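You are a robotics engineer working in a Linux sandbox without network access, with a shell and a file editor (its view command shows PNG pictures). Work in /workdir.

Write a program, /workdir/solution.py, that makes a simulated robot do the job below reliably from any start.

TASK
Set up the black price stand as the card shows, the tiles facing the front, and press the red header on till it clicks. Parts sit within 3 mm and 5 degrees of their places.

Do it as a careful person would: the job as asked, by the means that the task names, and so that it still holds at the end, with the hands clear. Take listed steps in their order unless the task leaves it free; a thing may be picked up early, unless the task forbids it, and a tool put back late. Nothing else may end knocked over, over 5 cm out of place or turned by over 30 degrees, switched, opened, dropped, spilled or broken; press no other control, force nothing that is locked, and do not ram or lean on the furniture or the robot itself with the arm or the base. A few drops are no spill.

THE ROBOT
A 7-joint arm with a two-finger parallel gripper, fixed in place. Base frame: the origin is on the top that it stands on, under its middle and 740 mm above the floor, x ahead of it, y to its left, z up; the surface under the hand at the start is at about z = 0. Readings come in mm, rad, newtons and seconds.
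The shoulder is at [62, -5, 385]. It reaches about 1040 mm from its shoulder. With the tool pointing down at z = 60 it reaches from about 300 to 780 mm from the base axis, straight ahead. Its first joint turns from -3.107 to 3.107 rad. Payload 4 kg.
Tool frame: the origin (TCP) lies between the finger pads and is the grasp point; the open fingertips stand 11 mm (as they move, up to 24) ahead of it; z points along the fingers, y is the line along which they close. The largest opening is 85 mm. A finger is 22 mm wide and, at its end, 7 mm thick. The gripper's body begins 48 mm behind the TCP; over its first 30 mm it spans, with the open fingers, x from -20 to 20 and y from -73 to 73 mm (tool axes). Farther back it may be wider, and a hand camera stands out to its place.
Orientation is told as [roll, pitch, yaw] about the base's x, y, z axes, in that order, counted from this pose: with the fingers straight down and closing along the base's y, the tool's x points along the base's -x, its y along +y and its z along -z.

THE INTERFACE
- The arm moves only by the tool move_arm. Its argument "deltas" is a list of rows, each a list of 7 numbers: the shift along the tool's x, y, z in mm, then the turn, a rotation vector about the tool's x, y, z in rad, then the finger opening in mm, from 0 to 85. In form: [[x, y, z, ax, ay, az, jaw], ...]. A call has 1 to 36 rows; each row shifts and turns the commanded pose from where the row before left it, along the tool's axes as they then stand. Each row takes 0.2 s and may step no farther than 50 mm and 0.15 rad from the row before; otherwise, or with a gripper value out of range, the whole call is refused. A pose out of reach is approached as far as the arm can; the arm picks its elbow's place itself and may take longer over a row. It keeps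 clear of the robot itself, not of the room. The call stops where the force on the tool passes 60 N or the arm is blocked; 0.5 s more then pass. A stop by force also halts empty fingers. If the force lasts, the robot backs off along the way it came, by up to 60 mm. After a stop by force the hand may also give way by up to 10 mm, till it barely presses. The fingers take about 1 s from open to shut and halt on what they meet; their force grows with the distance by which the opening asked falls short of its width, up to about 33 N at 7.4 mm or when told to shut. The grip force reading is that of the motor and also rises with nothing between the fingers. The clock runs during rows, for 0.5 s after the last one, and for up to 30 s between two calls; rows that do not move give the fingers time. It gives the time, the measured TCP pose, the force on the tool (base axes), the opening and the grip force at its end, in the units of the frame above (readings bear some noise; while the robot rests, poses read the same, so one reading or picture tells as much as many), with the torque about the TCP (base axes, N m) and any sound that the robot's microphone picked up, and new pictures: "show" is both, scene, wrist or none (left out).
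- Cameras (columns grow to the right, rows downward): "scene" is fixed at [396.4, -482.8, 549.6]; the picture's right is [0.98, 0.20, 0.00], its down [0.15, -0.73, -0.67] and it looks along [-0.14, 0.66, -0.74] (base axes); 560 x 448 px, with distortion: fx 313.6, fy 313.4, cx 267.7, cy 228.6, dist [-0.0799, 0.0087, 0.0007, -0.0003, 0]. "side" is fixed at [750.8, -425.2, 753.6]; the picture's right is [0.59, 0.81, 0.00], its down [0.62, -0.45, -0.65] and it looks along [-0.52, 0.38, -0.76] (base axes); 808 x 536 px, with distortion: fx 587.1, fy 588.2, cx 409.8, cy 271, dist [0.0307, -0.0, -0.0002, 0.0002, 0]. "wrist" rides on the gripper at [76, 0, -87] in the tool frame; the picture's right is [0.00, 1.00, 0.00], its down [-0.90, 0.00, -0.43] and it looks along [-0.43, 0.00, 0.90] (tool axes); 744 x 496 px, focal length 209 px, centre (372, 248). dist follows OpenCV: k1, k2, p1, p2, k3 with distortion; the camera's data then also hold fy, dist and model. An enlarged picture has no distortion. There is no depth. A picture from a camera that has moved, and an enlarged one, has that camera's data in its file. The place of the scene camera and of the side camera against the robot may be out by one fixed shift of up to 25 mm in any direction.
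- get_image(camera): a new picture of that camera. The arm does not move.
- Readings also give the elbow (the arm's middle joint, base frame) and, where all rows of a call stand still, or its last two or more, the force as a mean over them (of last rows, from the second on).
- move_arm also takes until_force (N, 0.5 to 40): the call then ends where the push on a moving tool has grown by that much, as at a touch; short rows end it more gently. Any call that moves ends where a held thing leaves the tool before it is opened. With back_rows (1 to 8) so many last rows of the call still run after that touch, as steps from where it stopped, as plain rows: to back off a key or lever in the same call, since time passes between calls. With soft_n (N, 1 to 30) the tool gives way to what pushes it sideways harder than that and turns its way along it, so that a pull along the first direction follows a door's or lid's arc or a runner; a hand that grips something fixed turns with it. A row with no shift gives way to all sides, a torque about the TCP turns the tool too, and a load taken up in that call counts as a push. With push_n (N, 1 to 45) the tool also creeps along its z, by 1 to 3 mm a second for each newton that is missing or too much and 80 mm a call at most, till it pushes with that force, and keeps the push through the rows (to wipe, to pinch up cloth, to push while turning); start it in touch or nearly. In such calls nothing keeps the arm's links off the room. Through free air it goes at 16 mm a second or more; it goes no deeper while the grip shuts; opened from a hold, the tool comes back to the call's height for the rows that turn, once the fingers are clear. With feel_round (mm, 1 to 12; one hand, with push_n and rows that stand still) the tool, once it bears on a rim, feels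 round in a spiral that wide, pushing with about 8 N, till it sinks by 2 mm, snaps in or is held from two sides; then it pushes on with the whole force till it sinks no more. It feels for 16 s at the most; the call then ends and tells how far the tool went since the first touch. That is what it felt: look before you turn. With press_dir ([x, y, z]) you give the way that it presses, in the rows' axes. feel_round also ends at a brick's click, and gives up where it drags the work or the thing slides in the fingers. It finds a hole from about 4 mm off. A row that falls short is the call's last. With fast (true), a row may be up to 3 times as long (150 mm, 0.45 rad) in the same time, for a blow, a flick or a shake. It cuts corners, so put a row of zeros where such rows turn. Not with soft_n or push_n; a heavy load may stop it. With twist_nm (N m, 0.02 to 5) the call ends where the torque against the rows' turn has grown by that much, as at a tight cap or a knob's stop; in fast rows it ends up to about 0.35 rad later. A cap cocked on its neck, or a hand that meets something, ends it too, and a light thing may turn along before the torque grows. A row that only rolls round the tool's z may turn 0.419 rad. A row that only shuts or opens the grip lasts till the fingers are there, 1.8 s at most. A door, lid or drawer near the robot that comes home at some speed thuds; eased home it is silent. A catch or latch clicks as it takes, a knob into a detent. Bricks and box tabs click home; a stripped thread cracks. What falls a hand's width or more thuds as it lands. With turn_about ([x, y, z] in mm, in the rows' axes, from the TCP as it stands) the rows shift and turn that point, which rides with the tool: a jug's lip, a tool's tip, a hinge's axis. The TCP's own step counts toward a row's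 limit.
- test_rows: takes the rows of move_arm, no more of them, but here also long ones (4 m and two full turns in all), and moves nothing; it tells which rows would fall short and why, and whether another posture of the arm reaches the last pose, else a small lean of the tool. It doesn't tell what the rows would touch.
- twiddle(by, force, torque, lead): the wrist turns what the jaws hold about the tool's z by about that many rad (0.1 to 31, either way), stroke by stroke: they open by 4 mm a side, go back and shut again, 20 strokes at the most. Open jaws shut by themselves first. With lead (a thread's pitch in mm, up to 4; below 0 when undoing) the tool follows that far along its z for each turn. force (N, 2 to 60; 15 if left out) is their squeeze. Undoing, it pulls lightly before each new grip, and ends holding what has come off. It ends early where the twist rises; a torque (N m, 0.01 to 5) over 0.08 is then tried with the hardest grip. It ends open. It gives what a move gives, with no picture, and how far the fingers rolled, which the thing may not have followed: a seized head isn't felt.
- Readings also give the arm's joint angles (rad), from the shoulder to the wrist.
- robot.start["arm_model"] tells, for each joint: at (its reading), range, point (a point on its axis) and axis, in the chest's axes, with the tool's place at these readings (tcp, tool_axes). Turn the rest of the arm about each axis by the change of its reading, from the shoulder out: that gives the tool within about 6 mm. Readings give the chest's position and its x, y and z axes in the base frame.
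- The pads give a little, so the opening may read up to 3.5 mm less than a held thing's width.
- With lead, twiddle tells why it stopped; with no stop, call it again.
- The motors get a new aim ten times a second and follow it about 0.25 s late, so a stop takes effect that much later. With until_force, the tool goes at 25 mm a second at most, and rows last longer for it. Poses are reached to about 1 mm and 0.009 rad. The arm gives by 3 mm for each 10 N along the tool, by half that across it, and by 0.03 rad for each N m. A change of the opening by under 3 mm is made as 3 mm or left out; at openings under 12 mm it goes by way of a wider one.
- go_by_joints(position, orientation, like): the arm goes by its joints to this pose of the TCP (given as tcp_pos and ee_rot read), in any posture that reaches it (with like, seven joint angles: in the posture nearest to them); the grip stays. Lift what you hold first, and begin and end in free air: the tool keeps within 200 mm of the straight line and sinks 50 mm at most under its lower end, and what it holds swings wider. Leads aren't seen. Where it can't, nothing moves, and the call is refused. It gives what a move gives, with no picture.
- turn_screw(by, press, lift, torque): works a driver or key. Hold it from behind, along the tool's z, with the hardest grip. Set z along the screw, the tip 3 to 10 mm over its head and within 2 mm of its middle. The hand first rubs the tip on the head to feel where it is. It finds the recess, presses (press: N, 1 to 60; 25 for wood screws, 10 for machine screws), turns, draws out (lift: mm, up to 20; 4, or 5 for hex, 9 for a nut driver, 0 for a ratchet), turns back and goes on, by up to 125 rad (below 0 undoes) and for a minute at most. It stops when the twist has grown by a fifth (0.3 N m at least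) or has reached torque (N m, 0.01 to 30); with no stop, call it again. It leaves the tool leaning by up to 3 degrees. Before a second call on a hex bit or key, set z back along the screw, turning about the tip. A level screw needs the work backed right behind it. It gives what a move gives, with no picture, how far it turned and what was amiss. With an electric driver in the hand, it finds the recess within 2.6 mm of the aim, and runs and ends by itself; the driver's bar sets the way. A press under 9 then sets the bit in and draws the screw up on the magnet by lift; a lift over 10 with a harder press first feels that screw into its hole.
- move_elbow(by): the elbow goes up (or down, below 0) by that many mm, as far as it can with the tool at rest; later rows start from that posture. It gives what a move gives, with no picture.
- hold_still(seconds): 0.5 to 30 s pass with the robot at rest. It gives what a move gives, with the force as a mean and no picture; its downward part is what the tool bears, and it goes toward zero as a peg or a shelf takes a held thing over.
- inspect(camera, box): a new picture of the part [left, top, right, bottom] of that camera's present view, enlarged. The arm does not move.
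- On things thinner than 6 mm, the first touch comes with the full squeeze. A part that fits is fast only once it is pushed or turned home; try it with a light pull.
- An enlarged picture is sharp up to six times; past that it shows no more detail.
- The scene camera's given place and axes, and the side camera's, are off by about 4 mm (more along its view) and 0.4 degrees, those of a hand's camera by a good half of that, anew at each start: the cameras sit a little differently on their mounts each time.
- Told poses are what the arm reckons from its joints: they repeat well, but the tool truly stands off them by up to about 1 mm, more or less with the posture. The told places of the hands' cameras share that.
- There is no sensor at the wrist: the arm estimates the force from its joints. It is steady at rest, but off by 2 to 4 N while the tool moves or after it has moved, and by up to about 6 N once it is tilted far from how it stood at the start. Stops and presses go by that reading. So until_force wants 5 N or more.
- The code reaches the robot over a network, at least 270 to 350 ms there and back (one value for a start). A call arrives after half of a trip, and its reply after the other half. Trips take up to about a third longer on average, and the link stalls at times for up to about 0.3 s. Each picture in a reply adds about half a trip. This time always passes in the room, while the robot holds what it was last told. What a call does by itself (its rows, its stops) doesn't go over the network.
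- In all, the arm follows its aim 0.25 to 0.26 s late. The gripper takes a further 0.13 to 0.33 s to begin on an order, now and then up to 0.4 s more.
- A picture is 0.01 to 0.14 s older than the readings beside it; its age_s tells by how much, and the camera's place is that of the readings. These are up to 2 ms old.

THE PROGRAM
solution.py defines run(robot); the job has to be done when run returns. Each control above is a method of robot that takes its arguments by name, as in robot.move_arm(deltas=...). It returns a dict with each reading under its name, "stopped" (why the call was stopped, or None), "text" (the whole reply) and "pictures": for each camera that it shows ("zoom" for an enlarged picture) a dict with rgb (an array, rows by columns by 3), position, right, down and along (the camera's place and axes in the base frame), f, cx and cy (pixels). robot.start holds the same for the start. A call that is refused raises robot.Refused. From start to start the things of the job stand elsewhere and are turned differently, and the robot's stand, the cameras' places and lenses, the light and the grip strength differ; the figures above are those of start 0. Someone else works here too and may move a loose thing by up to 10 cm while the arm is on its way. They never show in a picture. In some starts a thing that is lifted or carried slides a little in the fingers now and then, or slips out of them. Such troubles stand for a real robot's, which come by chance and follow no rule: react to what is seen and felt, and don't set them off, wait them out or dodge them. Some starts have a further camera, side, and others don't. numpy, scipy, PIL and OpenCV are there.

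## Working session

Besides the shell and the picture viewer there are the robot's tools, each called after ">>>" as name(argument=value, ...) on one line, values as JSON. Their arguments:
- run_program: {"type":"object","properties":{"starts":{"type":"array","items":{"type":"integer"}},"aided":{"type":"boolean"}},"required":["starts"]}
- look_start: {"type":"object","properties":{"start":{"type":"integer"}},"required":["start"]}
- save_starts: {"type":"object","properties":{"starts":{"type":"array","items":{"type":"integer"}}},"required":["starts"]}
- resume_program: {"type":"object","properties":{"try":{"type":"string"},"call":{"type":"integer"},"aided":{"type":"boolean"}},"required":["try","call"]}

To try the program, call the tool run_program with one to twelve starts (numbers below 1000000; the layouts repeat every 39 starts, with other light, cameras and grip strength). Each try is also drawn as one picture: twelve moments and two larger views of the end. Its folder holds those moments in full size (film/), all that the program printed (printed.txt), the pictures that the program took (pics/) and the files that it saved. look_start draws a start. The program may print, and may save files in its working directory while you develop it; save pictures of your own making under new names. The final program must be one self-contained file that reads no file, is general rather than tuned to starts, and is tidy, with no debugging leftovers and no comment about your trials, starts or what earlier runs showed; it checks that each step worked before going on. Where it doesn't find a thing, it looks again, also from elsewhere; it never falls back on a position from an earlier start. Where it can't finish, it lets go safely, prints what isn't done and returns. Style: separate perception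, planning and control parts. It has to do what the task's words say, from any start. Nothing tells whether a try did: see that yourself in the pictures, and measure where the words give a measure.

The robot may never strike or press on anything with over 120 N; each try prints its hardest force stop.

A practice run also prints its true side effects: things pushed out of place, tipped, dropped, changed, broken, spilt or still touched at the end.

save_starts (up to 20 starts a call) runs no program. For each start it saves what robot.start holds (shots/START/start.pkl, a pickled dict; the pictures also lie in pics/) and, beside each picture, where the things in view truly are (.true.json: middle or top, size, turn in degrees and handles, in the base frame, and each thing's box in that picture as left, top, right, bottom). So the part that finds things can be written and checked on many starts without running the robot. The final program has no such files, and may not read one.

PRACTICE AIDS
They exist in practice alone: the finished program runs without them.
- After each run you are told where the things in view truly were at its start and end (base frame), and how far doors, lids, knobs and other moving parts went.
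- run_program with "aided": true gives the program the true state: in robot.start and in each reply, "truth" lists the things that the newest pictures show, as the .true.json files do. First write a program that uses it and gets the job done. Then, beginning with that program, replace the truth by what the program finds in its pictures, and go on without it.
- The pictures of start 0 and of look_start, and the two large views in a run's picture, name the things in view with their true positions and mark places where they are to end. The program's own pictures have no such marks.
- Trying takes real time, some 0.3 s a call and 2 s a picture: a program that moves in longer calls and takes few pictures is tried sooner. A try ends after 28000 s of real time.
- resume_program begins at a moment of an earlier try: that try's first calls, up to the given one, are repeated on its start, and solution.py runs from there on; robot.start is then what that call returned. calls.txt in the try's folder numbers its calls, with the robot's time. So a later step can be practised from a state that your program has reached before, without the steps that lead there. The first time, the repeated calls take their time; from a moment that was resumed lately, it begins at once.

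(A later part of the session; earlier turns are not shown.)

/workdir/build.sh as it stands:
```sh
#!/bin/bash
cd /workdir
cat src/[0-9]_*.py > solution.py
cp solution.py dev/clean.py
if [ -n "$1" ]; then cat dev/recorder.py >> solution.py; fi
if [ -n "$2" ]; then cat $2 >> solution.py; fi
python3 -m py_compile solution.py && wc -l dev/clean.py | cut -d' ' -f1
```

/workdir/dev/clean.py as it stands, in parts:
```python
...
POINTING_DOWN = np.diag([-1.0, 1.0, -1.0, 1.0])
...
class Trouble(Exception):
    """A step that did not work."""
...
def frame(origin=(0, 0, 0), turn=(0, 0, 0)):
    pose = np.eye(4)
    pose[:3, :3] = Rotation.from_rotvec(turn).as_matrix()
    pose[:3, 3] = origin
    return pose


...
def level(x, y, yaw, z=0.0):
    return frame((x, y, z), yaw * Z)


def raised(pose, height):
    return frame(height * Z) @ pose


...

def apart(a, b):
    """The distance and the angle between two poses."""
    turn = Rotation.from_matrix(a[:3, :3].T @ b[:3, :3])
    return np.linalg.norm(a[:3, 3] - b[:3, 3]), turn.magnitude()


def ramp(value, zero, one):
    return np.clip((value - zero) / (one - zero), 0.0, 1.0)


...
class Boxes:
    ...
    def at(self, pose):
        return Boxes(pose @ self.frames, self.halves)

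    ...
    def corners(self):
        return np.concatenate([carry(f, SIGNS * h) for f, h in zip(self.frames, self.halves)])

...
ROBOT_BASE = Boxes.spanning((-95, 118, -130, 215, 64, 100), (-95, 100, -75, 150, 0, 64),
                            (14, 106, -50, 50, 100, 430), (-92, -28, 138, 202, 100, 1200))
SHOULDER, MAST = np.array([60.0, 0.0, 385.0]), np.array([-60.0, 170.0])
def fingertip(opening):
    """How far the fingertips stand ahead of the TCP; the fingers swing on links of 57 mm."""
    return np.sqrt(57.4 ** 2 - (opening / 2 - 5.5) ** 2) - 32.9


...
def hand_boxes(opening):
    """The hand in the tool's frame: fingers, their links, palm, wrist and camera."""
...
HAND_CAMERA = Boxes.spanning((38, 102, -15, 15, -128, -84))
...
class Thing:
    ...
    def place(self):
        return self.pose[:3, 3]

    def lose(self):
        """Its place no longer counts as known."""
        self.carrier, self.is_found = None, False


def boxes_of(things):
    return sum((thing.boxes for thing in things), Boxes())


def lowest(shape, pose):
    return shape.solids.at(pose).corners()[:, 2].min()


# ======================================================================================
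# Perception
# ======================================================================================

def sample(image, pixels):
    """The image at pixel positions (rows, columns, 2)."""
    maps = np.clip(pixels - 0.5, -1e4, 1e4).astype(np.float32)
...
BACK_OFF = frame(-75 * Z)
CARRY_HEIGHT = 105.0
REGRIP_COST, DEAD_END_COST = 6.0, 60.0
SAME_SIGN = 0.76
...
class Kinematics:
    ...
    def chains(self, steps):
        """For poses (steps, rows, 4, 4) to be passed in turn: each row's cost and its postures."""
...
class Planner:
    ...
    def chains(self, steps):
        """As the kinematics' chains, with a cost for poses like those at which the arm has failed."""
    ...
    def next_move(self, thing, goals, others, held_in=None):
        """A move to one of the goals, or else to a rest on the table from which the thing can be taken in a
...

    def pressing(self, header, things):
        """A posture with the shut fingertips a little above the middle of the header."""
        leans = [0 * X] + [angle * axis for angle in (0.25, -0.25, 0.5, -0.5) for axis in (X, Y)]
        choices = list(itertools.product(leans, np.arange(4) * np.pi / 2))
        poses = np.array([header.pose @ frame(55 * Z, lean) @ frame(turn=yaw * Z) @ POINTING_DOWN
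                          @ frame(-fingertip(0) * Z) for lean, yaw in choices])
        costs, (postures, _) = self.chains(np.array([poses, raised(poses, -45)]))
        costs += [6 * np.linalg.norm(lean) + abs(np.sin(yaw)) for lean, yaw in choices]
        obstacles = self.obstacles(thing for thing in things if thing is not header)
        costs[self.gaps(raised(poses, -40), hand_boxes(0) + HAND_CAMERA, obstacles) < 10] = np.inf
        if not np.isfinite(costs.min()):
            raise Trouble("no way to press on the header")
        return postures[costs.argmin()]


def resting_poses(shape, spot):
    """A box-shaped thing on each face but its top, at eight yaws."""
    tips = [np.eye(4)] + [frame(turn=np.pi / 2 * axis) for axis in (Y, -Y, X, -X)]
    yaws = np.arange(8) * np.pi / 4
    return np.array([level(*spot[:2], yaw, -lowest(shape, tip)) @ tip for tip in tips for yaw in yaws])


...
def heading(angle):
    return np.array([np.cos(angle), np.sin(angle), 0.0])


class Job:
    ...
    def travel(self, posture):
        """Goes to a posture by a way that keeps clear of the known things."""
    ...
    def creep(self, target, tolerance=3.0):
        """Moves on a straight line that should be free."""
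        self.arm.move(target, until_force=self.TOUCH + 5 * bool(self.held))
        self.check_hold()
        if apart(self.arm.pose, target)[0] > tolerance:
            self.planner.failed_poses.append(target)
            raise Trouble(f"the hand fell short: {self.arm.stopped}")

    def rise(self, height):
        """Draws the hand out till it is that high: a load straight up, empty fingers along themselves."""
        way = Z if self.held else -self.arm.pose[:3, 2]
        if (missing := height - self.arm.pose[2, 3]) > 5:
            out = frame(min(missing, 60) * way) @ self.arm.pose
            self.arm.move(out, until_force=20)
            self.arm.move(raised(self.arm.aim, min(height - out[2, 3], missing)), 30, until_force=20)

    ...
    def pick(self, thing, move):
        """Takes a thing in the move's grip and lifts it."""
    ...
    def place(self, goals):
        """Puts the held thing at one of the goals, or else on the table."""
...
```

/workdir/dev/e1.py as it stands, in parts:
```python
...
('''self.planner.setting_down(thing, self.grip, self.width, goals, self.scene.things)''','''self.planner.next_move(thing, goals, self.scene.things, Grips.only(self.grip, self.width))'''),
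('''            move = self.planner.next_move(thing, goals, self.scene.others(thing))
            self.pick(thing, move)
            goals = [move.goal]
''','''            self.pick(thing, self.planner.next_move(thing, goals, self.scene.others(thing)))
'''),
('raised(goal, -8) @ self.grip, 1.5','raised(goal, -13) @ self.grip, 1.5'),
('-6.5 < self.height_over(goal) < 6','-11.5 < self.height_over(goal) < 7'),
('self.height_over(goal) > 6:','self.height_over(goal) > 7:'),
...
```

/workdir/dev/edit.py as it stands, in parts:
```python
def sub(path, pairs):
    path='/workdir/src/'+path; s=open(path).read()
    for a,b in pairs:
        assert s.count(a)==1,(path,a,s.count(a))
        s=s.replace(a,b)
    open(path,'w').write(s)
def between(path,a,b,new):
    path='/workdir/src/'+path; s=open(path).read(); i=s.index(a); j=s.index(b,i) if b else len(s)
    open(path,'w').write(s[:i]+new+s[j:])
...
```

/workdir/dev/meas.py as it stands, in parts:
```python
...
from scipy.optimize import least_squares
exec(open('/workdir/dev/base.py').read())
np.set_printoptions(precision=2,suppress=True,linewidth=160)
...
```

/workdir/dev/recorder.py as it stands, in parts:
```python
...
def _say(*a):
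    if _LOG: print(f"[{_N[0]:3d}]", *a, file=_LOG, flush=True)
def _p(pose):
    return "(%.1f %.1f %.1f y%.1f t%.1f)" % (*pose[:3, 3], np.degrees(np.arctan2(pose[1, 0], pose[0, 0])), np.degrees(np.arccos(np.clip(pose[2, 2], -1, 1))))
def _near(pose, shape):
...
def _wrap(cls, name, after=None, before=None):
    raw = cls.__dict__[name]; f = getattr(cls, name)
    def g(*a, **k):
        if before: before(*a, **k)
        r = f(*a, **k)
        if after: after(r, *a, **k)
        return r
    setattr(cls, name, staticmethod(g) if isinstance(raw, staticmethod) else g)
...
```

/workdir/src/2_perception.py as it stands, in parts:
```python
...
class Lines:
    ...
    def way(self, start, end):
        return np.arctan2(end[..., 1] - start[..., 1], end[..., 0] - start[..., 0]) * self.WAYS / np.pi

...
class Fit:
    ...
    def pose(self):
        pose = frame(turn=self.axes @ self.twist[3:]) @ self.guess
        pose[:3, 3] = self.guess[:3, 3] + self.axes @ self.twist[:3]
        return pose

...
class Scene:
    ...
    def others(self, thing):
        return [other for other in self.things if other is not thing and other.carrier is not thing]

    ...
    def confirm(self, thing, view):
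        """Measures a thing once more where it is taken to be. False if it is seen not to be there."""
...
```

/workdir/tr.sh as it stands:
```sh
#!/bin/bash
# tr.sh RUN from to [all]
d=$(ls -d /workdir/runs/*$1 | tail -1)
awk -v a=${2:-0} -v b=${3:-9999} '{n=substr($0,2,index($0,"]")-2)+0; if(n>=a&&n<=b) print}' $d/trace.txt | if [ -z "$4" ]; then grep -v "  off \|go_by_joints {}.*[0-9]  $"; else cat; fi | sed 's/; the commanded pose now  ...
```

```bash
cd /workdir && cat src/4_control.py src/5_job.py
```

```text
# ======================================================================================
# Control
# ======================================================================================

class Arm:
    """The robot's calls, and what they last told."""

    def __init__(self, robot):
        self.robot, self.jaw, self.has_clicked = robot, 85.0, False
        self.note(robot.start)
        self.aim = self.pose
        self.lens = Lens(robot.start["pictures"]["wrist"], self.pose)

    def note(self, reply):
        turn = Rotation.from_euler("xyz", reply["ee_rot"]).as_rotvec()
        self.pose = frame(reply["tcp_pos"], turn) @ POINTING_DOWN
        self.joints = np.array(reply["joint angles"])
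        self.opening, self.stopped = reply["gripper_width"], reply["stopped"]
        self.has_clicked |= any(word in str(reply.get("heard")) for word in ("snap", "click"))

    def call(self, name, **arguments):
        try:
            return getattr(self.robot, name)(**arguments)
        except self.robot.Refused as refusal:
            raise Refusal(f"{name} was refused: {refusal}") from None

    def go(self, posture, pose):
        """Goes by the joints to a posture, whose tool pose is `pose`."""
        angles = Rotation.from_matrix((pose @ POINTING_DOWN)[:3, :3]).as_euler("xyz")
        self.note(self.call("go_by_joints", position=pose[:3, 3].tolist(), orientation=angles.tolist(),
                            like=posture.tolist()))
        self.aim = self.pose if self.stopped else pose
        if apart(self.pose, pose)[0] > 8:
            raise Trouble(f"the arm stopped on its way: {self.stopped}")

    def move(self, target, step=20.0, **options):
        """Moves the tool on a straight line, in rows of about `step` mm."""
        way = inverse(self.aim) @ target
        turn = Rotation.from_matrix(way[:3, :3]).as_rotvec()
        needed = max(np.linalg.norm(way[:3, 3]) / step, np.linalg.norm(turn) / 0.05)
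        count = int(np.clip(np.ceil(needed), 1, 36))
        rows = [[*Rotation.from_rotvec(-turn * k / count).apply(way[:3, 3] / count), *turn / count, self.jaw]
                for k in range(count)]
        self.note(self.call("move_arm", deltas=np.array(rows).tolist(), **options))
        self.aim = self.pose if self.stopped else target

    def feel_down(self, force):
        """Feels round on a rim till what is held sinks in."""
        self.note(self.call("move_arm", deltas=[[0, 0, 0, 0, 0, 0, self.jaw]] * 4, push_n=force, feel_round=4,
                            press_dir=(-self.aim[2, :3]).tolist()))
        self.aim = self.pose

    def set_jaw(self, opening):
        self.jaw = float(opening)
        self.note(self.call("move_arm", deltas=[[0, 0, 0, 0, 0, 0, self.jaw]]))

    def look(self, hand, points=None):
        """A view of the wrist camera: the whole, or enlarged on the given points."""
        if points is None:
            picture = self.call("get_image", camera="wrist")["pictures"]["wrist"]
        else:
            pixels = np.clip(self.lens.pixels(carry(inverse(self.pose), points)), 0, self.lens.size)
            low, high = pixels.min(0), pixels.max(0)
            half = np.minimum(np.maximum((high - low) / 2 + 8, self.lens.size / 12), self.lens.size / 2)
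            middle = np.clip((low + high) / 2, half, self.lens.size - half)
            box = [int(edge) for edge in (*middle - half, *middle + half)]
            picture = self.call("inspect", camera="wrist", box=box)["pictures"]["zoom"]
        view = View(picture, self.lens, hand)
        self.pose = view.tool
        return view


# ======================================================================================
# The job
# ======================================================================================

def between_pads(found, planned):
    """The grip as found, once the pads have squared the thing up and brought it to their middle."""
    slip = inverse(planned) @ found
    return planned @ frame(slip[:3, 3] * (1, 0, 1), Rotation.from_matrix(slip[:3, :3]).as_rotvec() * Y)


def heading(angle):
    return np.array([np.cos(angle), np.sin(angle), 0.0])


class Job:
    """The steps of the job. Each is checked, and tried again if it did not work."""

    ATTEMPTS = 12
    TOUCH = 10.0
    SEATED_BELOW = {TILE: 9.0, HEADER: 5.0}  # What touches higher up is on a slot's rim or on the pegs.

    def __init__(self, robot):
        self.arm = Arm(robot)
        self.scene = Scene(self.arm.lens)
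        self.planner = Planner(robot.start, self.arm.lens)
        camera = robot.start["pictures"]["scene"]
        aim = camera["position"] - camera["along"] * camera["position"][2] / camera["along"][2]
        self.azimuth = np.arctan2(*(aim - SHOULDER)[1::-1])
        self.held = self.grip = self.width = None
        self.seats, self.attempt = {}, 0

    # ---- Getting about and looking ---------------------------------------------------

    def hand(self):
        """The hand and what it holds, in the tool's frame."""
        boxes = hand_boxes(self.arm.opening)
        return boxes + self.held.shape.solids.at(inverse(self.grip)) if self.held else boxes

    def hop(self, posture):
        """Goes straight by the joints; in halves where the robot refuses the whole."""
        try:
            self.arm.go(posture, self.planner.kinematics.poses(posture)[0])
        except Refusal:
            if np.abs(posture - self.arm.joints).max() < 0.3:
                raise
            self.hop((self.arm.joints + posture) / 2)
            self.hop(posture)

    def travel(self, posture):
        """Goes to a posture by a way that keeps clear of the known things."""
        obstacles = self.planner.obstacles(self.scene.things)
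        if not self.scene.card.is_found:
            obstacles += TABLE.at(frame(300 * Z))
        try:
            for hop in self.planner.route(self.arm.joints, posture, self.hand() + HAND_CAMERA, obstacles):
                self.hop(hop)
                self.check_hold()
        except Trouble:
            self.check_hold()
            self.planner.failed_poses.append(self.planner.kinematics.poses(posture)[0])
            raise

    def creep(self, target, tolerance=3.0):
        """Moves on a straight line that should be free."""
        self.arm.move(target, until_force=self.TOUCH + 5 * bool(self.held))
        self.check_hold()
        if apart(self.arm.pose, target)[0] > tolerance:
            self.planner.failed_poses.append(target)
            raise Trouble(f"the hand fell short: {self.arm.stopped}")

    def rise(self, height):
        """Draws the hand out till it is that high: a load straight up, empty fingers along themselves."""
        way = Z if self.held else -self.arm.pose[:3, 2]
        if (missing := height - self.arm.pose[2, 3]) > 5:
            out = frame(min(missing, 60) * way) @ self.arm.pose
            self.arm.move(out, until_force=20)
            self.arm.move(raised(self.arm.aim, min(height - out[2, 3], missing)), 30, until_force=20)

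    def go_to_see(self, side, points):
        """Takes the camera to where it sees the points from about that side."""
        for tries_left in (2, 1, 0):
            try:
                return self.travel(
                    self.planner.viewpoint(points, side, self.arm.joints, self.hand(), self.scene.things))
            except Trouble:
                if not tries_left or self.has_lost_hold():
                    raise

    def look(self, points=None):
        return self.arm.look(self.hand(), points)

    # ---- Finding things --------------------------------------------------------------

    def study(self, thing):
        """Looks at a thing from one side after another till it is read. False if it isn't there."""
        turns = (0, 0.5, -0.5) if thing.shape is CARD else (0, np.pi, 0.4, 0.4 + np.pi, -1.2, np.pi - 1.2)
        front = np.cross(thing.pose[:3, int(abs(thing.pose[2, 0]) > 0.7)], Z)
        views = []
        for turn in turns:
            side = heading(np.arctan2(front[1], front[0]) + turn + 0.3 * np.sin(2 * self.attempt))
            self.go_to_see(side * (0.9 if len(views) < 2 else 1.4), self.scene.outline(thing))
            views.append(self.look(self.scene.outline(thing)))
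            if len(views) > 1 or thing.shape is CARD:
                if not self.scene.settle(thing, views):
                    return False
                self.scene.read(thing, views)
                if thing.is_read:
                    return True
        return thing.shape not in (CARD, STAND)

    def find(self, thing, candidates):
        """Tries the likeliest poses for a thing. True if it is at one of them."""
        last = thing.pose
        for pose in candidates[:3]:
            self.scene.put(thing, pose)
            thing.is_found, thing.is_read = True, False
            if not self.seats:
                self.scene.forget_signs(thing)
            try:
                if self.study(thing):
                    return True
            except Trouble as trouble:
                self.recover(trouble)
        self.scene.put(thing, last)
        thing.is_found = False
        return False

    def survey(self):
        """Looks all round from high up, and finds and reads the card and the things on the table."""
        if not self.scene.card.is_found:
            self.arm.move(raised(self.arm.pose, max(400 - self.arm.pose[2, 3], 0)), 30)
        views, aside = [], (0, 0.6, -0.6, 1.2, -1.2)[self.attempt % 5]
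        for posture in self.planner.overview(self.azimuth + aside, self.arm.joints):
            self.travel(posture)
            views.append(self.look())
        search = Search(views, self.arm.pose[:3, 3], 600, 6, ROBOT_BASE)
        for thing in self.scene.missing:
            if thing.shape is CARD or self.scene.card.is_found:
                self.find(thing, self.scene.standing_candidates(thing, search))
        if self.scene.missing:
            raise Trouble(f"the {self.scene.missing[0].name} was not found")

    def find_again(self, thing):
        """Searches from three sides round the place where a thing was last, then farther afield."""
        half = 130 if thing.shape is TILE else 230
        area = Boxes.spanning((-half, half, -half, half, -4, half + 20))
        place = thing.place * (1, 1, 0)
        for middles in ([place], [place + 190 * heading(k * np.pi / 3) for k in range(6)]):
            patches = [middle + SIGNS * (half, half, 0) for middle in middles]
            views = []
            for k in range(3):
                self.go_to_see(0.5 * heading(self.azimuth + 2.1 * k + self.attempt), np.concatenate(patches))
                views.append([self.look(patch) for patch in patches])
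            for middle, its_views in zip(middles, zip(*views)):
                if thing.shape in (TILE, HEADER):
                    candidates = self.scene.tumbled_candidates(thing, its_views, area.at(frame(middle)))
                else:
                    search = Search(its_views, middle, 130, 4, ROBOT_BASE + self.scene.card.boxes)
                    candidates = self.scene.standing_candidates(thing, search)
                if self.find(thing, candidates):
                    return
        raise Trouble(f"the {thing.name} was not found again")

    def confirm(self, *things):
        """Measures things once more from where the hand is, and gives the view."""
        view = self.look(self.scene.outline(things[0]))
        for thing in things:
            if not self.scene.confirm(thing, view):
                thing.lose()
                raise Trouble(f"the {thing.name} is not where it was")
        return view

    # ---- Picking and placing ---------------------------------------------------------

    def has_lost_hold(self):
        return self.held is not None and self.arm.opening < self.width - 5

    def check_hold(self):
        if self.has_lost_hold():
            raise Trouble(f"the {self.held.name} slipped out of the fingers") from None

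    def pick(self, thing, move):
        """Takes a thing in the move's grip and lifts it."""
        self.arm.set_jaw(min(move.width + JAW_MARGIN, 85))
        self.travel(move.before_pick)
        for distance in (30, 0):
            self.confirm(*filter(None, (thing.carrier, thing)))
            self.creep(thing.pose @ move.grip @ frame(-distance * Z))
        self.arm.set_jaw(0)
        thing.lose()
        if abs(self.arm.opening - move.width) > 4:
            raise Trouble(f"the fingers did not shut on the {thing.name}")
        self.held, self.width = thing, move.width
        self.grip = between_pads(inverse(thing.pose) @ self.arm.pose, move.grip)
        self.creep(raised(self.arm.aim, lift_for(thing.shape, thing.pose)))

    def measure_grip(self):
        """Looks how the held thing now sits in the fingers."""
        thing = self.held
        thing.pose = self.arm.pose @ inverse(self.grip)
        view = self.arm.look(hand_boxes(self.arm.opening), thing.boxes.grown(15).corners())
        self.grip = inverse(self.scene.in_hand(thing, view)) @ view.tool

    def height_over(self, goal):
        self.check_hold()
        return (self.arm.pose @ inverse(self.grip) - goal)[2, 3]

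    def place(self, goals):
        """Puts the held thing at one of the goals, or else on the table."""
        thing, stand = self.held, self.scene.stand
        self.measure_grip()
        move = self.planner.next_move(thing, goals, self.scene.things, Grips.only(self.grip, self.width))
        self.travel(move.before_place)
        self.measure_grip()
        carrier = stand if lowest(thing.shape, move.goal) > 5 else None
        goal, seat = move.goal, inverse(stand.pose) @ move.goal
        for height in (22, 20):
            if carrier:
                self.confirm(carrier)
                goal = carrier.pose @ seat
            self.creep(raised(goal, height) @ self.grip)
        self.arm.move(raised(goal, -13) @ self.grip, 1.5, until_force=self.TOUCH)
        highest = self.SEATED_BELOW[thing.shape] if carrier else np.inf
        if self.height_over(goal) > highest:
            self.arm.feel_down(self.TOUCH)
        if not -11.5 < self.height_over(goal) < highest:
            raise Trouble(f"the {thing.name} did not come to rest in its place")
        thing.pose, thing.carrier = goal, carrier
        self.release()
        self.confirm(*filter(None, (carrier, thing)))

    def release(self):
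        self.arm.set_jaw(min(self.width + JAW_MARGIN, 85))
        self.held.is_found, self.held = True, None
        self.creep(self.arm.aim @ BACK_OFF, tolerance=10.0)

    def recover(self, trouble):
        """After a trouble: gets the hand into free air, and looks which things have left their places."""
        print(f"Trying again, as {trouble}.")
        if self.has_lost_hold():
            self.held.pose, self.held = self.arm.pose @ inverse(self.grip), None
        if self.held is None and self.arm.jaw == 0:
            self.arm.set_jaw(np.clip(self.arm.opening + 10, 30, 85))
        self.rise(150 + 15 * self.attempt)
        view = self.look()
        for thing in self.scene.things:
            if thing.shape is not CARD and not thing.carrier and self.scene.has_gone(thing, view):
                thing.is_found = False

    def lost_things(self):
        """The things that the survey had found and whose places are no longer known."""
        return [thing for thing in self.scene.missing if self.seats and thing is not self.held]

    def persist(self, step, *arguments):
        """Repeats a step till it tells that it is done, finding lost things again on the way."""
        reason = "a step kept failing"
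        for self.attempt in range(self.ATTEMPTS):
            try:
                while lost := self.lost_things():
                    self.find_again(lost[0])
                if step(*arguments):
                    return
            except Trouble as trouble:
                reason = str(trouble)
                self.recover(trouble)
        raise Trouble(reason)

    # ---- The steps -------------------------------------------------------------------

    def plan(self):
        """Reads the card and the tiles, and chooses the tile for each slot."""
        scene = self.scene
        self.survey()
        self.seats = self.planner.assignment(scene.tiles, scene.card.glyphs, scene.stand, scene.things) or {}
        if not self.seats:
            for thing in (scene.card, *scene.holders):
                thing.is_found = False
            raise Trouble("not every sign of the card was found on a tile")
        return True

    def seat_of(self, thing):
        """The seat on the stand in which a thing sits the right way round, or None."""
        for seat in self.seats.get(thing, ()):
            distance, angle = apart(thing.pose, self.scene.stand.pose @ seat)
            if thing.is_found and thing.is_read and distance < 3 and angle < 0.07:
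                return seat
        return None

    def is_seated(self, thing):
        return self.seat_of(thing) is not None

    def deliver(self, thing):
        """Takes a thing one move nearer to its seat on the stand. It goes to the open table first if
        it can't be read where it lies, or if it keeps failing in the grip in which it is held."""
        stand = self.scene.stand
        take_afresh = self.held is not None and self.attempt % 2 == 0
        goals = [stand.pose @ seat for seat in self.seats[thing] if thing.is_read and not take_afresh]
        if self.held is None and not self.is_seated(thing):
            self.pick(thing, self.planner.next_move(thing, goals, self.scene.others(thing)))
        if self.held:
            self.place(goals)
            thing.is_found = thing.is_read or self.study(thing)
        if self.is_seated(thing):
            thing.pose, thing.carrier = stand.pose @ self.seat_of(thing), stand
        return self.is_seated(thing)

    def proofread(self, *parts):
        """Looks at the stand from the front. True if these parts sit right and all tiles show their signs."""
        stand = self.scene.stand
        self.go_to_see(-stand.pose[:3, 1], self.scene.outline(stand))
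        view = self.confirm(stand, *parts)
        for tile in self.seats:
            if tile.shape is TILE:
                self.scene.read(tile, [view])
        return all(map(self.is_seated, self.seats))

    def press(self):
        """Presses on the middle of the header with the shut fingers and listens for the click."""
        header = self.scene.header
        if self.deliver(header) and not self.arm.has_clicked:
            self.arm.set_jaw(0)
            self.travel(self.planner.pressing(header, self.scene.things))
            self.confirm(self.scene.stand, header)
            above = self.arm.aim
            self.creep(raised(above, -25))
            for force in (30, 40):
                if not self.arm.has_clicked:
                    self.arm.move(raised(above, -62), 1.5, until_force=force)
                    self.arm.move(raised(above, -30))
            self.arm.move(above)
            if not self.arm.has_clicked:
                header.lose()
                raise Trouble("the header did not click")
        return self.is_seated(header)

    def work(self):
        """The whole job: reading, the tiles, the header and a last look."""
        self.persist(self.plan)
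        for _ in range(3):
            for tile in self.seats:
                self.persist(self.deliver, tile)
            try:
                if self.proofread(*self.seats):
                    break
            except Trouble as trouble:
                self.recover(trouble)
        else:
            raise Trouble("the tiles would not stay as the card shows them")
        self.seats[self.scene.header] = [HEADER_SEAT, HEADER_SEAT @ HALF_TURN]
        self.arm.has_clicked = False
        self.persist(self.press)
        self.arm.set_jaw(85)
        self.persist(self.proofread, self.scene.header)

    def withdraw(self):
        """Sets down what is still held, on a free spot or else right below, and takes the hand clear."""
        with suppress(Trouble):
            if self.held and not self.has_lost_hold():
                self.place([])
        with suppress(Trouble):
            if self.held and not self.has_lost_hold():
                self.arm.move(raised(self.arm.pose, -self.arm.pose[2, 3]), until_force=self.TOUCH)
                self.release()
        with suppress(Trouble):
            self.rise(180)

    def undone(self):
        tiles = sum(self.is_seated(thing) for thing in self.seats if thing.shape is TILE)
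        is_on = self.is_seated(self.scene.header) and self.arm.has_clicked
        return (f"{len(SLOTS) - tiles} of the tiles still to be set, "
                f"the header {'is' if is_on else 'not'} pressed on")


def run(robot):
    job = Job(robot)
    try:
        job.work()
        print("The price stand is set up as the card shows, and the header has clicked on.")
    except Exception as trouble:
        job.withdraw()
        print(f"Stopped, as {trouble}: {job.undone()}.")
```

```bash
cd /workdir && ls dev && cat dev/recorder.py && cat dev/x_quit.py && cat dev/edit.py && cat ts.sh && sed -n '140,175p' runs/035_start185/calls.txt | cut -c1-150
```

```text
base.py
cardview.py
cardview2.py
clean.py
collect.py
e1.py
e2.py
e3.py
edit.py
ev.py
ex.py
inhand.py
kin.py
layouts.py
meas.py
mk_hand.py
recorder.py
show.py
stats.py
survey.py
t10.py
t11.py
t12.py
t2.py
t3.py
t4.py
t5.py
t6.py
t7.py
t8.py
t9.py
t_c38.py
t_card.py
t_conf.py
t_edge.py
t_faces.py
t_firm.py
t_hand.py
t_hand2.py
t_hand3.py
t_hand4.py
t_hand5.py
t_hand6.py
t_merit.py
t_plan.py
t_pole.py
t_red.py
t_red2.py
t_x.py
t_zoom.py
world.py
x_drop.py
x_lose.py
x_pole.py
x_quit.py
x_refuse.py
x_slide.py


# ---------------- dev only: tracing ----------------
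import pickle as _pickle, time as _time, traceback as _tb
np.set_printoptions(precision=2, suppress=True, linewidth=200)
_LOG = open("trace.txt", "w") if __name__ != "solution" else None
_REC = dict(events=[]); _TRUTH = {}; _N = [0]
def _say(*a):
    if _LOG: print(f"[{_N[0]:3d}]", *a, file=_LOG, flush=True)
def _p(pose):
    return "(%.1f %.1f %.1f y%.1f t%.1f)" % (*pose[:3, 3], np.degrees(np.arctan2(pose[1, 0], pose[0, 0])), np.degrees(np.arccos(np.clip(pose[2, 2], -1, 1))))
def _near(pose, shape):
    best = None
    c = carry(pose, np.array([0, 0, {STAND: 42, HOLDER: 9}.get(shape, 0)], float))
    key = {STAND: "stand", HOLDER: "holder", HEADER: "header", CARD: "card"}.get(shape, " tile")
    for t in _TRUTH.get("now") or []:
        if key in t["name"] and "centre" in t:
            d = c - t["centre"]
            if best is None or np.linalg.norm(d) < np.linalg.norm(best[0]): best = d, t
    if best is None: return ""
    d, t = best
    return "err[%.1f %.1f %.1f y%.1f tilt%s]" % (*(d @ level(0, 0, np.radians(t["yaw"]))[:3, :3]), (np.degrees(np.arctan2(pose[1, 0], pose[0, 0])) - t["yaw"] + 90) % 180 - 90, t.get("tilt"))
def _kind(shape):
    return {STAND: "stand", HOLDER: "holder", HEADER: "header", CARD: "card", TILE: "tile"}.get(shape, "?")
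def _wrap(cls, name, after=None, before=None):
    raw = cls.__dict__[name]; f = getattr(cls, name)
    def g(*a, **k):
        if before: before(*a, **k)
        r = f(*a, **k)
        if after: after(r, *a, **k)
        return r
    setattr(cls, name, staticmethod(g) if isinstance(raw, staticmethod) else g)
_LAST = {}
_align = align
def align(fits, reaches, lens=None):
    _align(fits, reaches, lens); _LAST["fit"] = fits[-1]
def _fit():
    f = _LAST["fit"]; return "m%.2f/%d tw%s" % (f.match, f.seen, np.r_[f.twist[:3], np.degrees(f.twist[3:])])
def _call_after(r, self, name, **k):
    _N[0] += 1
    if r.get("truth"): _TRUTH["now"] = r["truth"]
    if name in ("get_image", "inspect"): return
    _say("   ", name, {a: b for a, b in k.items() if a not in ("deltas", "like", "position", "orientation")}, np.array(r["tcp_pos"]), "F", np.array(r["force"]), "w", r["gripper_width"], "STOP " + str(r["stopped"]) if r["stopped"] else "", "HEARD " + str(r["heard"]) if r.get("heard") else "")
def _ev(kind, thing, views, **more):
    _REC["events"].append(dict(n=_N[0], kind=kind, shape=_kind(thing.shape), pose=thing.pose.copy(), truth=_TRUTH.get("now"), tools=[v.tool for v in views], **more))
_wrap(Arm, "call", _call_after)
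def _aimed(r, a, *x, **k):
    t = x[1] if len(x) > 1 and np.ndim(x[1]) == 2 else x[0]
    _say("        off", (a.pose - t)[:3, 3], np.degrees(Rotation.from_matrix(a.pose[:3, :3] @ t[:3, :3].T).as_rotvec()))
_wrap(Arm, "go", _aimed); _wrap(Arm, "move", _aimed)
def _things(s, t): return [(_kind(o.shape), o.pose, o is t, o.carrier is t) for o in s.everything if o in s.things or o is t or o.carrier is t]
def _hand(): j = _JOB[0]; return dict(lens=j.scene.lens.twist, opening=j.arm.opening, grip=j.grip, held=j.held and _kind(j.held.shape))
_wrap(Scene, "standing_candidates", lambda r, s, t, se: _say("candidates", t.name, " ".join(_p(p) for p in r[:4])))
def _tumbled(r, s, t, v, area):
    _say("tumbled", t.name, " ".join(_p(p) + _near(p, t.shape) for p in r[:3]))
    _ev("tumbled", t, v, ns=[x.n for x in v], area=(area.frames, area.halves), things=_things(s, t), found=r, **_hand())
_wrap(Scene, "tumbled_candidates", _tumbled)
_wrap(Arm, "look", lambda v, *a: setattr(v, "n", _N[0]))
_wrap(Scene, "settle", lambda r, s, t, v: _say("settle", t.name, r, _p(t.pose), _fit(), _near(t.pose, t.shape), "lens", s.lens.twist[:3], np.degrees(s.lens.twist[3:])),
      lambda s, t, v: _ev("settle", t, v, ns=[x.n for x in v], things=_things(s, t), **_hand()))
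_wrap(Scene, "confirm", lambda r, s, t, v: _say("confirm", t.name, r, _p(t.pose), _fit(), _near(t.pose, t.shape)),
      lambda s, t, v: _ev("confirm", t, [v], things=_things(s, t), **_hand()))
_wrap(Scene, "has_gone", lambda r, s, t, v: r and _say("GONE", t.name, _fit()))
def _inhand(r, s, t, v):
    d = inverse(t.pose) @ r
    _say("in_hand", t.name, "moved", t.pose[:3, :3].T @ (r - t.pose)[:3, 3], "%.1f" % np.degrees(apart(t.pose, r)[1]), "wide:", _fit(), _near(r, t.shape))
_wrap(Scene, "in_hand", _inhand, lambda s, t, v: _ev("in_hand", t, [v], things=_things(s, t), **{**_hand(), "held": None}))
_wrap(Scene, "read", lambda r, s, t, v: (t.carrier and t.carrier.shape is HOLDER) or _say("read", t.name, t.is_read, _p(t.pose)))
_wrap(Reader, "right_way_round", lambda r, s, t: t.shape is TILE and t.glyphs and _say("   evidence", np.array([s.evidence(t, t.pose @ frame(turn=np.pi * a)) for a in (0 * X, X, Y, Z)])))
_wrap(Planner, "next_move", lambda m, s, t, *a: _say("move" if len(a) < 3 else "  put", t.name, _p(t.pose), "->", _p(m.goal), "w%d" % m.width, "lean %.0f/%.0f" % tuple(np.degrees(np.arccos(np.clip(-(p @ m.grip)[2, 2], -1, 1))) for p in (t.pose, m.goal)), "grip", m.grip[:3, 3]))
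_wrap(Planner, "assignment", lambda r, s, tiles, signs, *a: _say("likeness", [sorted((round(float(likeness(g, t.glyphs)), 2) if t.glyphs else 0 for t in tiles), reverse=True)[:3] for g in signs]))
_JOB = []
_wrap(Job, "__init__", lambda r, j, robot: _JOB.append(j))
_wrap(Job, "recover", None, lambda j, t: _say("RECOVER", t))
def _verdict():
    T = _TRUTH.get("now") or []
    st = [t for t in T if "stand" in t["name"]]
    if not st: return ""
    back, worst = inverse(level(*st[0]["centre"][:2], np.radians(st[0]["yaw"]))), []
    for word, seat in zip(("currency", "two", "six", "two", "header"), SLOTS + [HEADER_SEAT]):
        es = [(np.linalg.norm(carry(back, np.array(t["centre"])) - seat[:3, 3]), abs((t["yaw"] - st[0]["yaw"] + (90 if word == "header" else 180)) % (180 if word == "header" else 360) - (90 if word == "header" else 180)), t.get("tilt", 0)) for t in T if word in t["name"]]
        worst.append(min(es) if es else (99, 99, 99))
    w = np.max(worst, axis=0)
    return ("GOOD" if w[0] < 3 and w[1] < 5 and w[2] < 5 else "BAD") + " %.1f mm %.0f deg" % (w[0], max(w[1:]))
_run = run
def run(robot):
    t = _time.process_time()
    try:
        _run(robot)
    finally:
        import resource; print("calls", _N[0], "cpu %.0f" % (_time.process_time() - t), "MB", resource.getrusage(0).ru_maxrss // 1024, _verdict())
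        _pickle.dump(_REC, open("rec.pkl", "wb"))

# dev only: an unexpected error while the second tile is held
_place1 = Job.place
_COUNT = []
def _place(self, goals):
    _COUNT.append(1)
    if len(_COUNT) == 2: raise ValueError("an error was forced")
    _place1(self, goals)
Job.place = _place
def sub(path, pairs):
    path='/workdir/src/'+path; s=open(path).read()
    for a,b in pairs:
        assert s.count(a)==1,(path,a,s.count(a))
        s=s.replace(a,b)
    open(path,'w').write(s)
def between(path,a,b,new):
    path='/workdir/src/'+path; s=open(path).read(); i=s.index(a); j=s.index(b,i) if b else len(s)
    open(path,'w').write(s[:i]+new+s[j:])
G,P,L,C,J='1_geometry.py','2_perception.py','3_planning.py','4_control.py','5_job.py'
#!/bin/bash
# short trace
W=300 ./tr.sh $1 ${2:-0} ${3:-9999} | grep -v "move_arm {}\|move_arm uf.*w [0-9.]*  $\|confirm.*True\|hold_still\|in_hand\|evidence\|read .* True" | sed 's/ lens \[.*//; s/ tw\[[^]]*\]//' | cut -c1-${W:-190}
140 382.8 s inspect
141 387.9 s go_by_joints
142 389.1 s go_by_joints
143 389.5 s inspect
144 390.2 s inspect
145 394.1 s move_arm
146 394.4 s inspect
147 395.7 s move_arm
148 400.0 s move_arm
149 401.4 s move_arm
150 405.3 s move_arm
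151 405.6 s inspect
152 412.3 s go_by_joints
153 412.7 s inspect
154 416.2 s move_arm
155 420.2 s go_by_joints
156 421.7 s go_by_joints
157 422.1 s inspect
158 425.0 s move_arm
159 425.3 s inspect
160 427.7 s move_arm
161 429.3 s move_arm
162 432.0 s move_arm
163 433.6 s move_arm
164 436.9 s move_arm
165 438.0 s move_arm
166 438.4 s get_image
167 445.1 s go_by_joints
168 445.4 s inspect
169 455.9 s go_by_joints
170 456.2 s inspect
171 460.2 s go_by_joints
172 460.6 s inspect
173 470.6 s go_by_joints
174 470.9 s inspect
175 477.8 s go_by_joints
```

```bash
cd /workdir/dev && cat x_drop.py && cat > /tmp/e.py <<'E'
import sys; sys.path.insert(0,'/workdir/dev')
from edit import *
sub(J,[('''def heading(angle):
    return np.array([np.cos(angle), np.sin(angle), 0.0])


''','')])
sub(G,[('''def apart(a, b):''','''def heading(angle):
    return np.array([np.cos(angle), np.sin(angle), 0.0])


def apart(a, b):'''),
('''    return shape.solids.at(pose).corners()[:, 2].min()
''','''    return shape.solids.at(pose).corners()[:, 2].min()


def top_of(thing):
    """A level frame on a box-shaped thing, over its middle."""
    along = thing.pose[:3, int(abs(thing.pose[2, 0]) > 0.7)]
    height = 1 / (np.abs(thing.pose[2, :3]) / thing.shape.solids.halves[0]).max()
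    return level(*thing.place[:2], np.arctan2(along[1], along[0]), thing.place[2] + height)
''')])
between(L,'    def pressing(self, header, things):','def resting_poses','''    # ---- Pressing and sliding --------------------------------------------------------

    def pressing(self, thing, others, shift):
        """A posture with the shut fingertips over the middle of a thing, from which they can press on it
        and draw it along by `shift`."""
        leans = [0 * X] + [angle * axis for angle in (0.25, -0.25, 0.5, -0.5) for axis in (X, Y)]
        choices = list(itertools.product(leans, np.arange(4) * np.pi / 2))
        poses = np.array([top_of(thing) @ frame(HOVER * Z, lean) @ frame(turn=yaw * Z) @ POINTING_DOWN
                          @ frame(-fingertip(0) * Z) for lean, yaw in choices])
        steps = np.array([poses] + [frame(share * shift - HOVER * Z) @ poses for share in (0, 0.5, 1)])
        costs, postures = self.chains(steps)
        costs += [6 * np.linalg.norm(lean) + abs(np.sin(yaw)) for lean, yaw in choices]
        hand, obstacles = hand_boxes(0) + HAND_CAMERA, self.obstacles(others)
        gaps = np.min([self.gaps(tools, hand, obstacles) for tools in steps], axis=0)
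        costs += np.where(gaps > 3, 4 * ramp(gaps, 12, 3), np.inf)
        if not np.isfinite(costs.min()):
            raise Trouble(f"no way to press on the {thing.name}")
        return postures[0, costs.argmin()]

    def way_out(self, thing, others):
        """A free, level shift that takes a hemmed-in thing to where there is room round it."""
        shifts = np.array([length * heading(k * np.pi / 8) for length in (30, 55, 80) for k in range(16)])
        obstacles = ROBOT_BASE + boxes_of(others)
        rooms = np.array([self.gaps(np.array([frame(share * shift) @ thing.pose for shift in shifts]),
                                    thing.shape.solids, obstacles) for share in np.linspace(0, 1, 9)])
        reach = np.linalg.norm((thing.place + shifts - SHOULDER)[:, :2], axis=1)
        costs = np.linalg.norm(shifts, axis=1) / 8 + np.abs(reach - 440) / 5 - rooms[-1]
        costs[rooms.min(0) < np.clip(rooms[0] - 1, -5, 3)] = np.inf
        if not np.isfinite(costs.min()):
            raise Trouble(f"no way to take hold of the {thing.name}")
        return shifts[costs.argmin()]


''')
sub(L,[('CARRY_HEIGHT = 105.0\n','CARRY_HEIGHT, HOVER = 105.0, 37.0\n')])
sub(C,[('''    def set_jaw(self, opening):''','''    def drag(self, shift, force):
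        """Moves by a level shift, pressing down all the way."""
        self.move(frame(shift) @ self.aim, 4.0, push_n=force, press_dir=(-self.aim[2, :3]).tolist())
        self.aim = self.pose

    def set_jaw(self, opening):''')])
sub(J,[('''    def recover(self, trouble):''','''    def poise(self, thing, shift=0 * Z):
        """Brings the shut fingertips close over a thing, and gives the pose at which they would touch it."""
        self.arm.set_jaw(0)
        self.travel(self.planner.pressing(thing, self.scene.others(thing), shift))
        self.confirm(*filter(None, (thing.carrier, thing)))
        touching = raised(self.arm.aim, -HOVER)
        self.creep(raised(touching, 12))
        return touching

    def draw_out(self, thing):
        """Slides a thing that the fingers can't get round into the open, with their tips on its top."""
        shift = self.planner.way_out(thing, self.scene.others(thing))
        self.arm.move(raised(self.poise(thing, shift), -10), 1.5, until_force=self.TOUCH)
        thing.lose()
        if not self.arm.stopped:
            raise Trouble(f"the fingertips did not meet the {thing.name}")
        self.arm.drag(shift, self.TOUCH)
        thing.pose = frame(shift) @ thing.pose
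        self.rise(150)

    def recover(self, trouble):'''),
('''            self.pick(thing, self.planner.next_move(thing, goals, self.scene.others(thing)))
''','''            try:
                move = self.planner.next_move(thing, goals, self.scene.others(thing))
            except Trouble:
                self.draw_out(thing)
            else:
                self.pick(thing, move)
'''),
('''            self.arm.set_jaw(0)
            self.travel(self.planner.pressing(header, self.scene.things))
            self.confirm(self.scene.stand, header)
            above = self.arm.aim
            self.creep(raised(above, -25))
            for force in (30, 40):
                if not self.arm.has_clicked:
                    self.arm.move(raised(above, -62), 1.5, until_force=force)
                    self.arm.move(raised(above, -30))
            self.arm.move(above)
''','''            touching = self.poise(header)
            for force in (30, 40):
                if not self.arm.has_clicked:
                    self.arm.move(raised(touching, -25), 1.5, until_force=force)
                    self.arm.move(raised(touching, 7))
            self.arm.move(raised(touching, HOVER))
''')])
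E
python /tmp/e.py && cat >> recorder.py <<'E'
_wrap(Planner, "way_out", lambda r, s, t, o: _say("WAY_OUT", t.name, _p(t.pose), r, _near(t.pose, t.shape)))
E
cd .. && sed -n '/^class Scene/,$p' src/2_perception.py && ./build.sh dev
```

```text
# dev only: lets things fall on purpose, to practise the recovery
_DROPPED = {}
_RNG = [None]
def _let_fall(job, target):
    arm = job.arm
    way = inverse(arm.aim) @ target
    turn = Rotation.from_matrix(way[:3, :3]).as_rotvec()
    count = int(np.clip(np.ceil(max(np.linalg.norm(way[:3, 3]) / 25, np.linalg.norm(turn) / 0.14)), 1, 36))
    rows = [[*Rotation.from_rotvec(-turn * k / count).apply(way[:3, 3] / count), *turn / count, 0 if k < count - 2 else job.width + 10] for k in range(count)]
    arm.note(arm.call("move_arm", deltas=np.array(rows).tolist())); arm.aim = arm.pose
    arm.set_jaw(job.width + 12); arm.note(arm.call("hold_still", seconds=1.0))
    if job.phase == "lift": arm.move(raised(arm.aim, 40))
    arm.set_jaw(0); _say("LET FALL", job.phase, _p(arm.pose))
    job.check_hold()
_pick0, _creep0, _travel0 = Job.pick, Job.creep, Job.travel
def _pick(self, thing, move):
    rng = _RNG[0] = _RNG[0] or np.random.default_rng(int(abs(self.scene.stand.place[0]) + _SEED))
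    self.phase = None
    if _DROPPED.get(thing, 0) < 1:
        _DROPPED[thing] = _DROPPED.get(thing, 0) + 1
        self.phase = rng.choice(["lift", "carry", "carry", "carry", "hover"])
    _pick0(self, thing, move)
def _creep(self, target):
    if self.held and getattr(self, "phase", None) in ("lift", "hover") and (self.phase == "lift" or target[2, 3] < self.arm.aim[2, 3]):
        t = self.arm.aim.copy(); t[:3, 3] += _RNG[0].uniform(0.3, 1.0) * (target - t)[:3, 3] * (1 if self.phase == "lift" else 0.6) + _RNG[0].normal(0, 1.0, 3)
        _let_fall(self, t)
    _creep0(self, target)
def _travel(self, posture):
    if self.held and getattr(self, "phase", None) == "carry":
        u = _RNG[0].choice([_RNG[0].uniform(0.03, 0.25), _RNG[0].uniform(0, 1), _RNG[0].uniform(0.75, 0.97)])
        a, b = self.arm.aim, self.planner.kinematics.poses(posture)[0]
        t = a @ frame(turn=u * Rotation.from_matrix(a[:3, :3].T @ b[:3, :3]).as_rotvec()); t[:3, 3] = a[:3, 3] + u * (b - a)[:3, 3]
        _let_fall(self, t)
    _travel0(self, posture)
Job.pick, Job.creep, Job.travel = _pick, _creep, _travel
_SEED = 0
class Scene:
    """The things of the job, each measured and read in the light of the others."""

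    GOOD_MATCH, CLOSE_MATCH, LEAST_MERIT = 0.7, 0.8, 1.4

    def __init__(self, lens):
        self.lens, self.calibration = lens, []
        self.card = Thing("card", CARD, np.eye(4))
        self.stand = Thing("stand", STAND, np.eye(4))
        self.header = Thing("header", HEADER, np.eye(4))
        self.holders = [Thing("tile holder", HOLDER, np.eye(4)) for _ in range(2)]
        self.tiles = [Thing("tile", TILE, pocket, holder) for holder in self.holders for pocket in POCKETS]
        self.everything = [self.card, *self.holders, self.header, self.stand, *self.tiles]

    @property
    def things(self):
        """The things whose places are known."""
        return [thing for thing in self.everything if (thing.carrier or thing).is_found]

    @property
    def missing(self):
        return [thing for thing in self.everything if not thing.carrier and not thing.is_found]

    def forget_signs(self, thing):
        for member in self.family(thing):
            member.glyphs, member.is_read = [], False

    def family(self, thing):
        """A thing and what it carries."""
        return [thing] + [other for other in self.everything if other.carrier is thing]

    def others(self, thing):
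        return [other for other in self.things if other is not thing and other.carrier is not thing]

    def blockers(self, thing):
        return ROBOT_BASE + boxes_of(self.others(thing))

    def outline(self, thing):
        """The corners of what there is to see of a thing."""
        if thing.shape is CARD:
            corners = np.array([(x, y, 1) for x in (-185, 185) for y in (30, 210)])
            return carry(thing.pose @ CARD_FACE, corners)
        return boxes_of(self.family(thing)).grown(4).corners()

    def put(self, thing, pose):
        shift = pose @ inverse(thing.pose)
        for member in self.family(thing):
            member.pose = shift @ member.pose

    def fit(self, thing, pose, views, slack, reaches):
        back = inverse(thing.pose)
        shape = thing.shape.with_parts((part.shape, back @ part.pose) for part in self.family(thing)[1:])
        return self.lengthwise(thing, measure(shape, pose, slack, self.blockers(thing), views, reaches))

    @staticmethod
    def lengthwise(thing, fit):
        """The fit, made anew if it is of the header and that lies well off it along its length."""
        slide = header_slide(fit.pose, fit.views, fit.blockers) if thing.shape is HEADER else 0
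        if abs(slide) > 5:
            fit.guess, fit.twist = fit.pose @ frame(slide * X), np.zeros(6)
            align([fit], (4, 2, 1))
        return fit

    def standing_candidates(self, thing, search):
        """The poses at which a search shows such a thing on the table, the likeliest first."""
        known, found = self.blockers(thing), []
        for rest, probes in RESTS[thing.shape]:
            for score, spot in search.peaks(probes, 6, np.pi * (1 + (thing.shape is CARD))):
                if thing.shape is not CARD and spot[:3, 0] @ thing.pose[:3, 0] < 0:
                    spot = spot @ HALF_TURN
                body = thing.shape.solids.at(spot @ rest)
                is_free = known.clearance(body.frames[None, :1], body.halves[:1])[0] > -15
                if is_free and np.linalg.norm(spot[:2, 3]) < 1000:
                    fit = self.fit(thing, spot @ rest, search.views, ON_TABLE, (14, 9, 5, 3))
                    found.append((2 * score + fit.match, fit.pose))
        found.sort(key=lambda entry: -entry[0])
        return [pose for merit, pose in found if merit > self.LEAST_MERIT]

    def tumbled_candidates(self, thing, views, area):
        """The poses at which the views show a tile or the header, lying in any way; the likeliest first."""
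        known = self.blockers(thing)
        fits = [self.fit(thing, pose, views, TUMBLED, (5, 3, 1.5, 1))
                for pose in likely_poses(thing.shape, views, area, known)]
        found = []
        for fit in sorted(fits, key=lambda fit: -fit.match * fit.seen / (fit.seen + 20)):
            is_free = lowest(thing.shape, fit.pose) > -4 and not known.contain(fit.pose[:3, 3])
            if fit.match > 0.6 and is_free and all(apart(fit.pose, pose)[0] > 5 for pose in found):
                found.append(fit.pose)
        return found

    def shift_mount(self, thing, pose, views):
        """A first calibration: shifts the camera's mount so that views from opposite sides agree on where
        a thing stands on the table. Gives its pose."""
        poses = [self.fit(thing, pose, [view], AS_IT_SEEMS, (18, 10, 5, 3, 1.5)).pose for view in views]
        slopes = np.vstack([np.hstack([np.eye(3, 2), -view.camera[:3, :3]]) for view in views]
                           + [0.1 * np.eye(3, 5, 2)])
        shifts = np.concatenate([(seen - pose)[:3, 3] for seen in poses] + [np.zeros(3)])
        x, y, *mount = np.linalg.lstsq(slopes, shifts, rcond=None)[0]
        self.lens.correct(self.lens.twist + (*mount, 0, 0, 0))
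        return frame_of_axes(pose[:3, 3] + (x, y, 0), *poses[0][:3, :3].T)

    def settle(self, thing, views):
        """Measures a thing in close views; what stands on the table calibrates the camera's mount
        as well. False if it isn't there."""
        square, mount = levelled(thing.shape, thing.pose), self.lens.twist
        if thing.shape is CARD:
            fit = max((self.fit(thing, thing.pose, views, AS_IT_SEEMS, (*wide, 10, 5, 3, 1.5))
                       for wide in ((25, 15), (18, 18), (10,))), key=lambda fit: fit.match)
            is_there = fit.match >= self.GOOD_MATCH
        elif square is None or thing.shape is TILE:
            reaches = (3, 1.5, 1) if thing.shape is TILE else (6, 3, 1.5, 1)
            fit = self.fit(thing, thing.pose, views, TUMBLED, reaches)
            is_there = fit.match >= self.GOOD_MATCH
        else:
            if self.calibration:
                fit = self.fit(thing, square, views, ON_TABLE, (14, 6, 3, 1.5))
            else:
                fit = self.fit(thing, self.shift_mount(thing, square, views), views, ON_TABLE, (4,))
            align(self.calibration + [fit], (4, 3, 1.5, 1), self.lens)
            is_there = fit.match >= self.CLOSE_MATCH
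            if is_there:
                self.calibration = self.calibration[-3:] + [fit]
        if is_there:
            self.put(thing, fit.pose)
        else:
            self.lens.correct(mount)
        return is_there

    def confirm(self, thing, view):
        """Measures a thing once more where it is taken to be. False if it is seen not to be there."""
        square = levelled(thing.shape, thing.pose)
        fit = self.fit(thing, thing.pose if square is None else square, [view],
                       IN_SEAT if thing.carrier else AS_SEEN, (6, 3, 1.5, 1))
        is_there = fit.match >= self.GOOD_MATCH and apart(fit.pose, thing.pose)[0] < 6
        if is_there:
            self.put(thing, fit.pose)
        return is_there or fit.seen < 8

    def has_gone(self, thing, view):
        fit = self.fit(thing, thing.pose, [view], AS_SEEN, (6, 3, 1.5))
        return fit.seen > 30 and fit.match < 0.5

    def in_hand(self, thing, view):
        """The pose of a held thing, which may have slid down between the pads, or in some other way."""
        closing = view.tool[:3, 1]
        down = unit(closing * closing[2] - Z)
        options = dict(blockers=self.blockers(thing), views=[view], hand_margin=0.5,
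                       axes=frame_of_axes(0 * Z, np.cross(closing, down), closing, down))
        fits = [measure(thing.shape, frame(slide * down) @ thing.pose, SLID_DOWN, reaches=(2, 1), **options)
                for slide in range(-8, 24, 4)]
        slides = np.array([(fit.pose - thing.pose)[:3, 3] @ down for fit in fits])
        doubts = np.maximum(0.008 * slides, -0.04 * slides)
        best = fits[np.argmax([fit.firmness(view) for fit in fits] - doubts)]
        other = measure(thing.shape, best.pose, SLID_ANY_WAY, **options)
        if other.match > best.match + 0.04 and other.firmness(view) > best.firmness(view):
            best = other
        best = self.lengthwise(thing, best)
        return best.pose if best.match >= self.GOOD_MATCH else thing.pose

    def read(self, thing, views):
        """Reads what a thing shows, and turns its pose the right way round, as far as that is seen."""
        reader = Reader(views, self.blockers(thing))
        if thing.shape is HOLDER:
            for tile in self.family(thing)[1:]:
                if not tile.is_read:
                    self.read(tile, views)
            thing.is_read = all(tile.is_read for tile in self.family(thing)[1:])
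        elif thing.shape is CARD:
            thing.glyphs = reader.card_signs(thing.pose)
            thing.is_read = all(thing.glyphs)
        elif (pose := reader.right_way_round(thing)) is not None:
            thing.pose, thing.is_read = pose, True
            if thing.shape is TILE and not thing.glyphs:
                thing.glyphs = list(filter(None, reader.tile_signs(pose)))
                thing.is_read = bool(thing.glyphs)
1905
```

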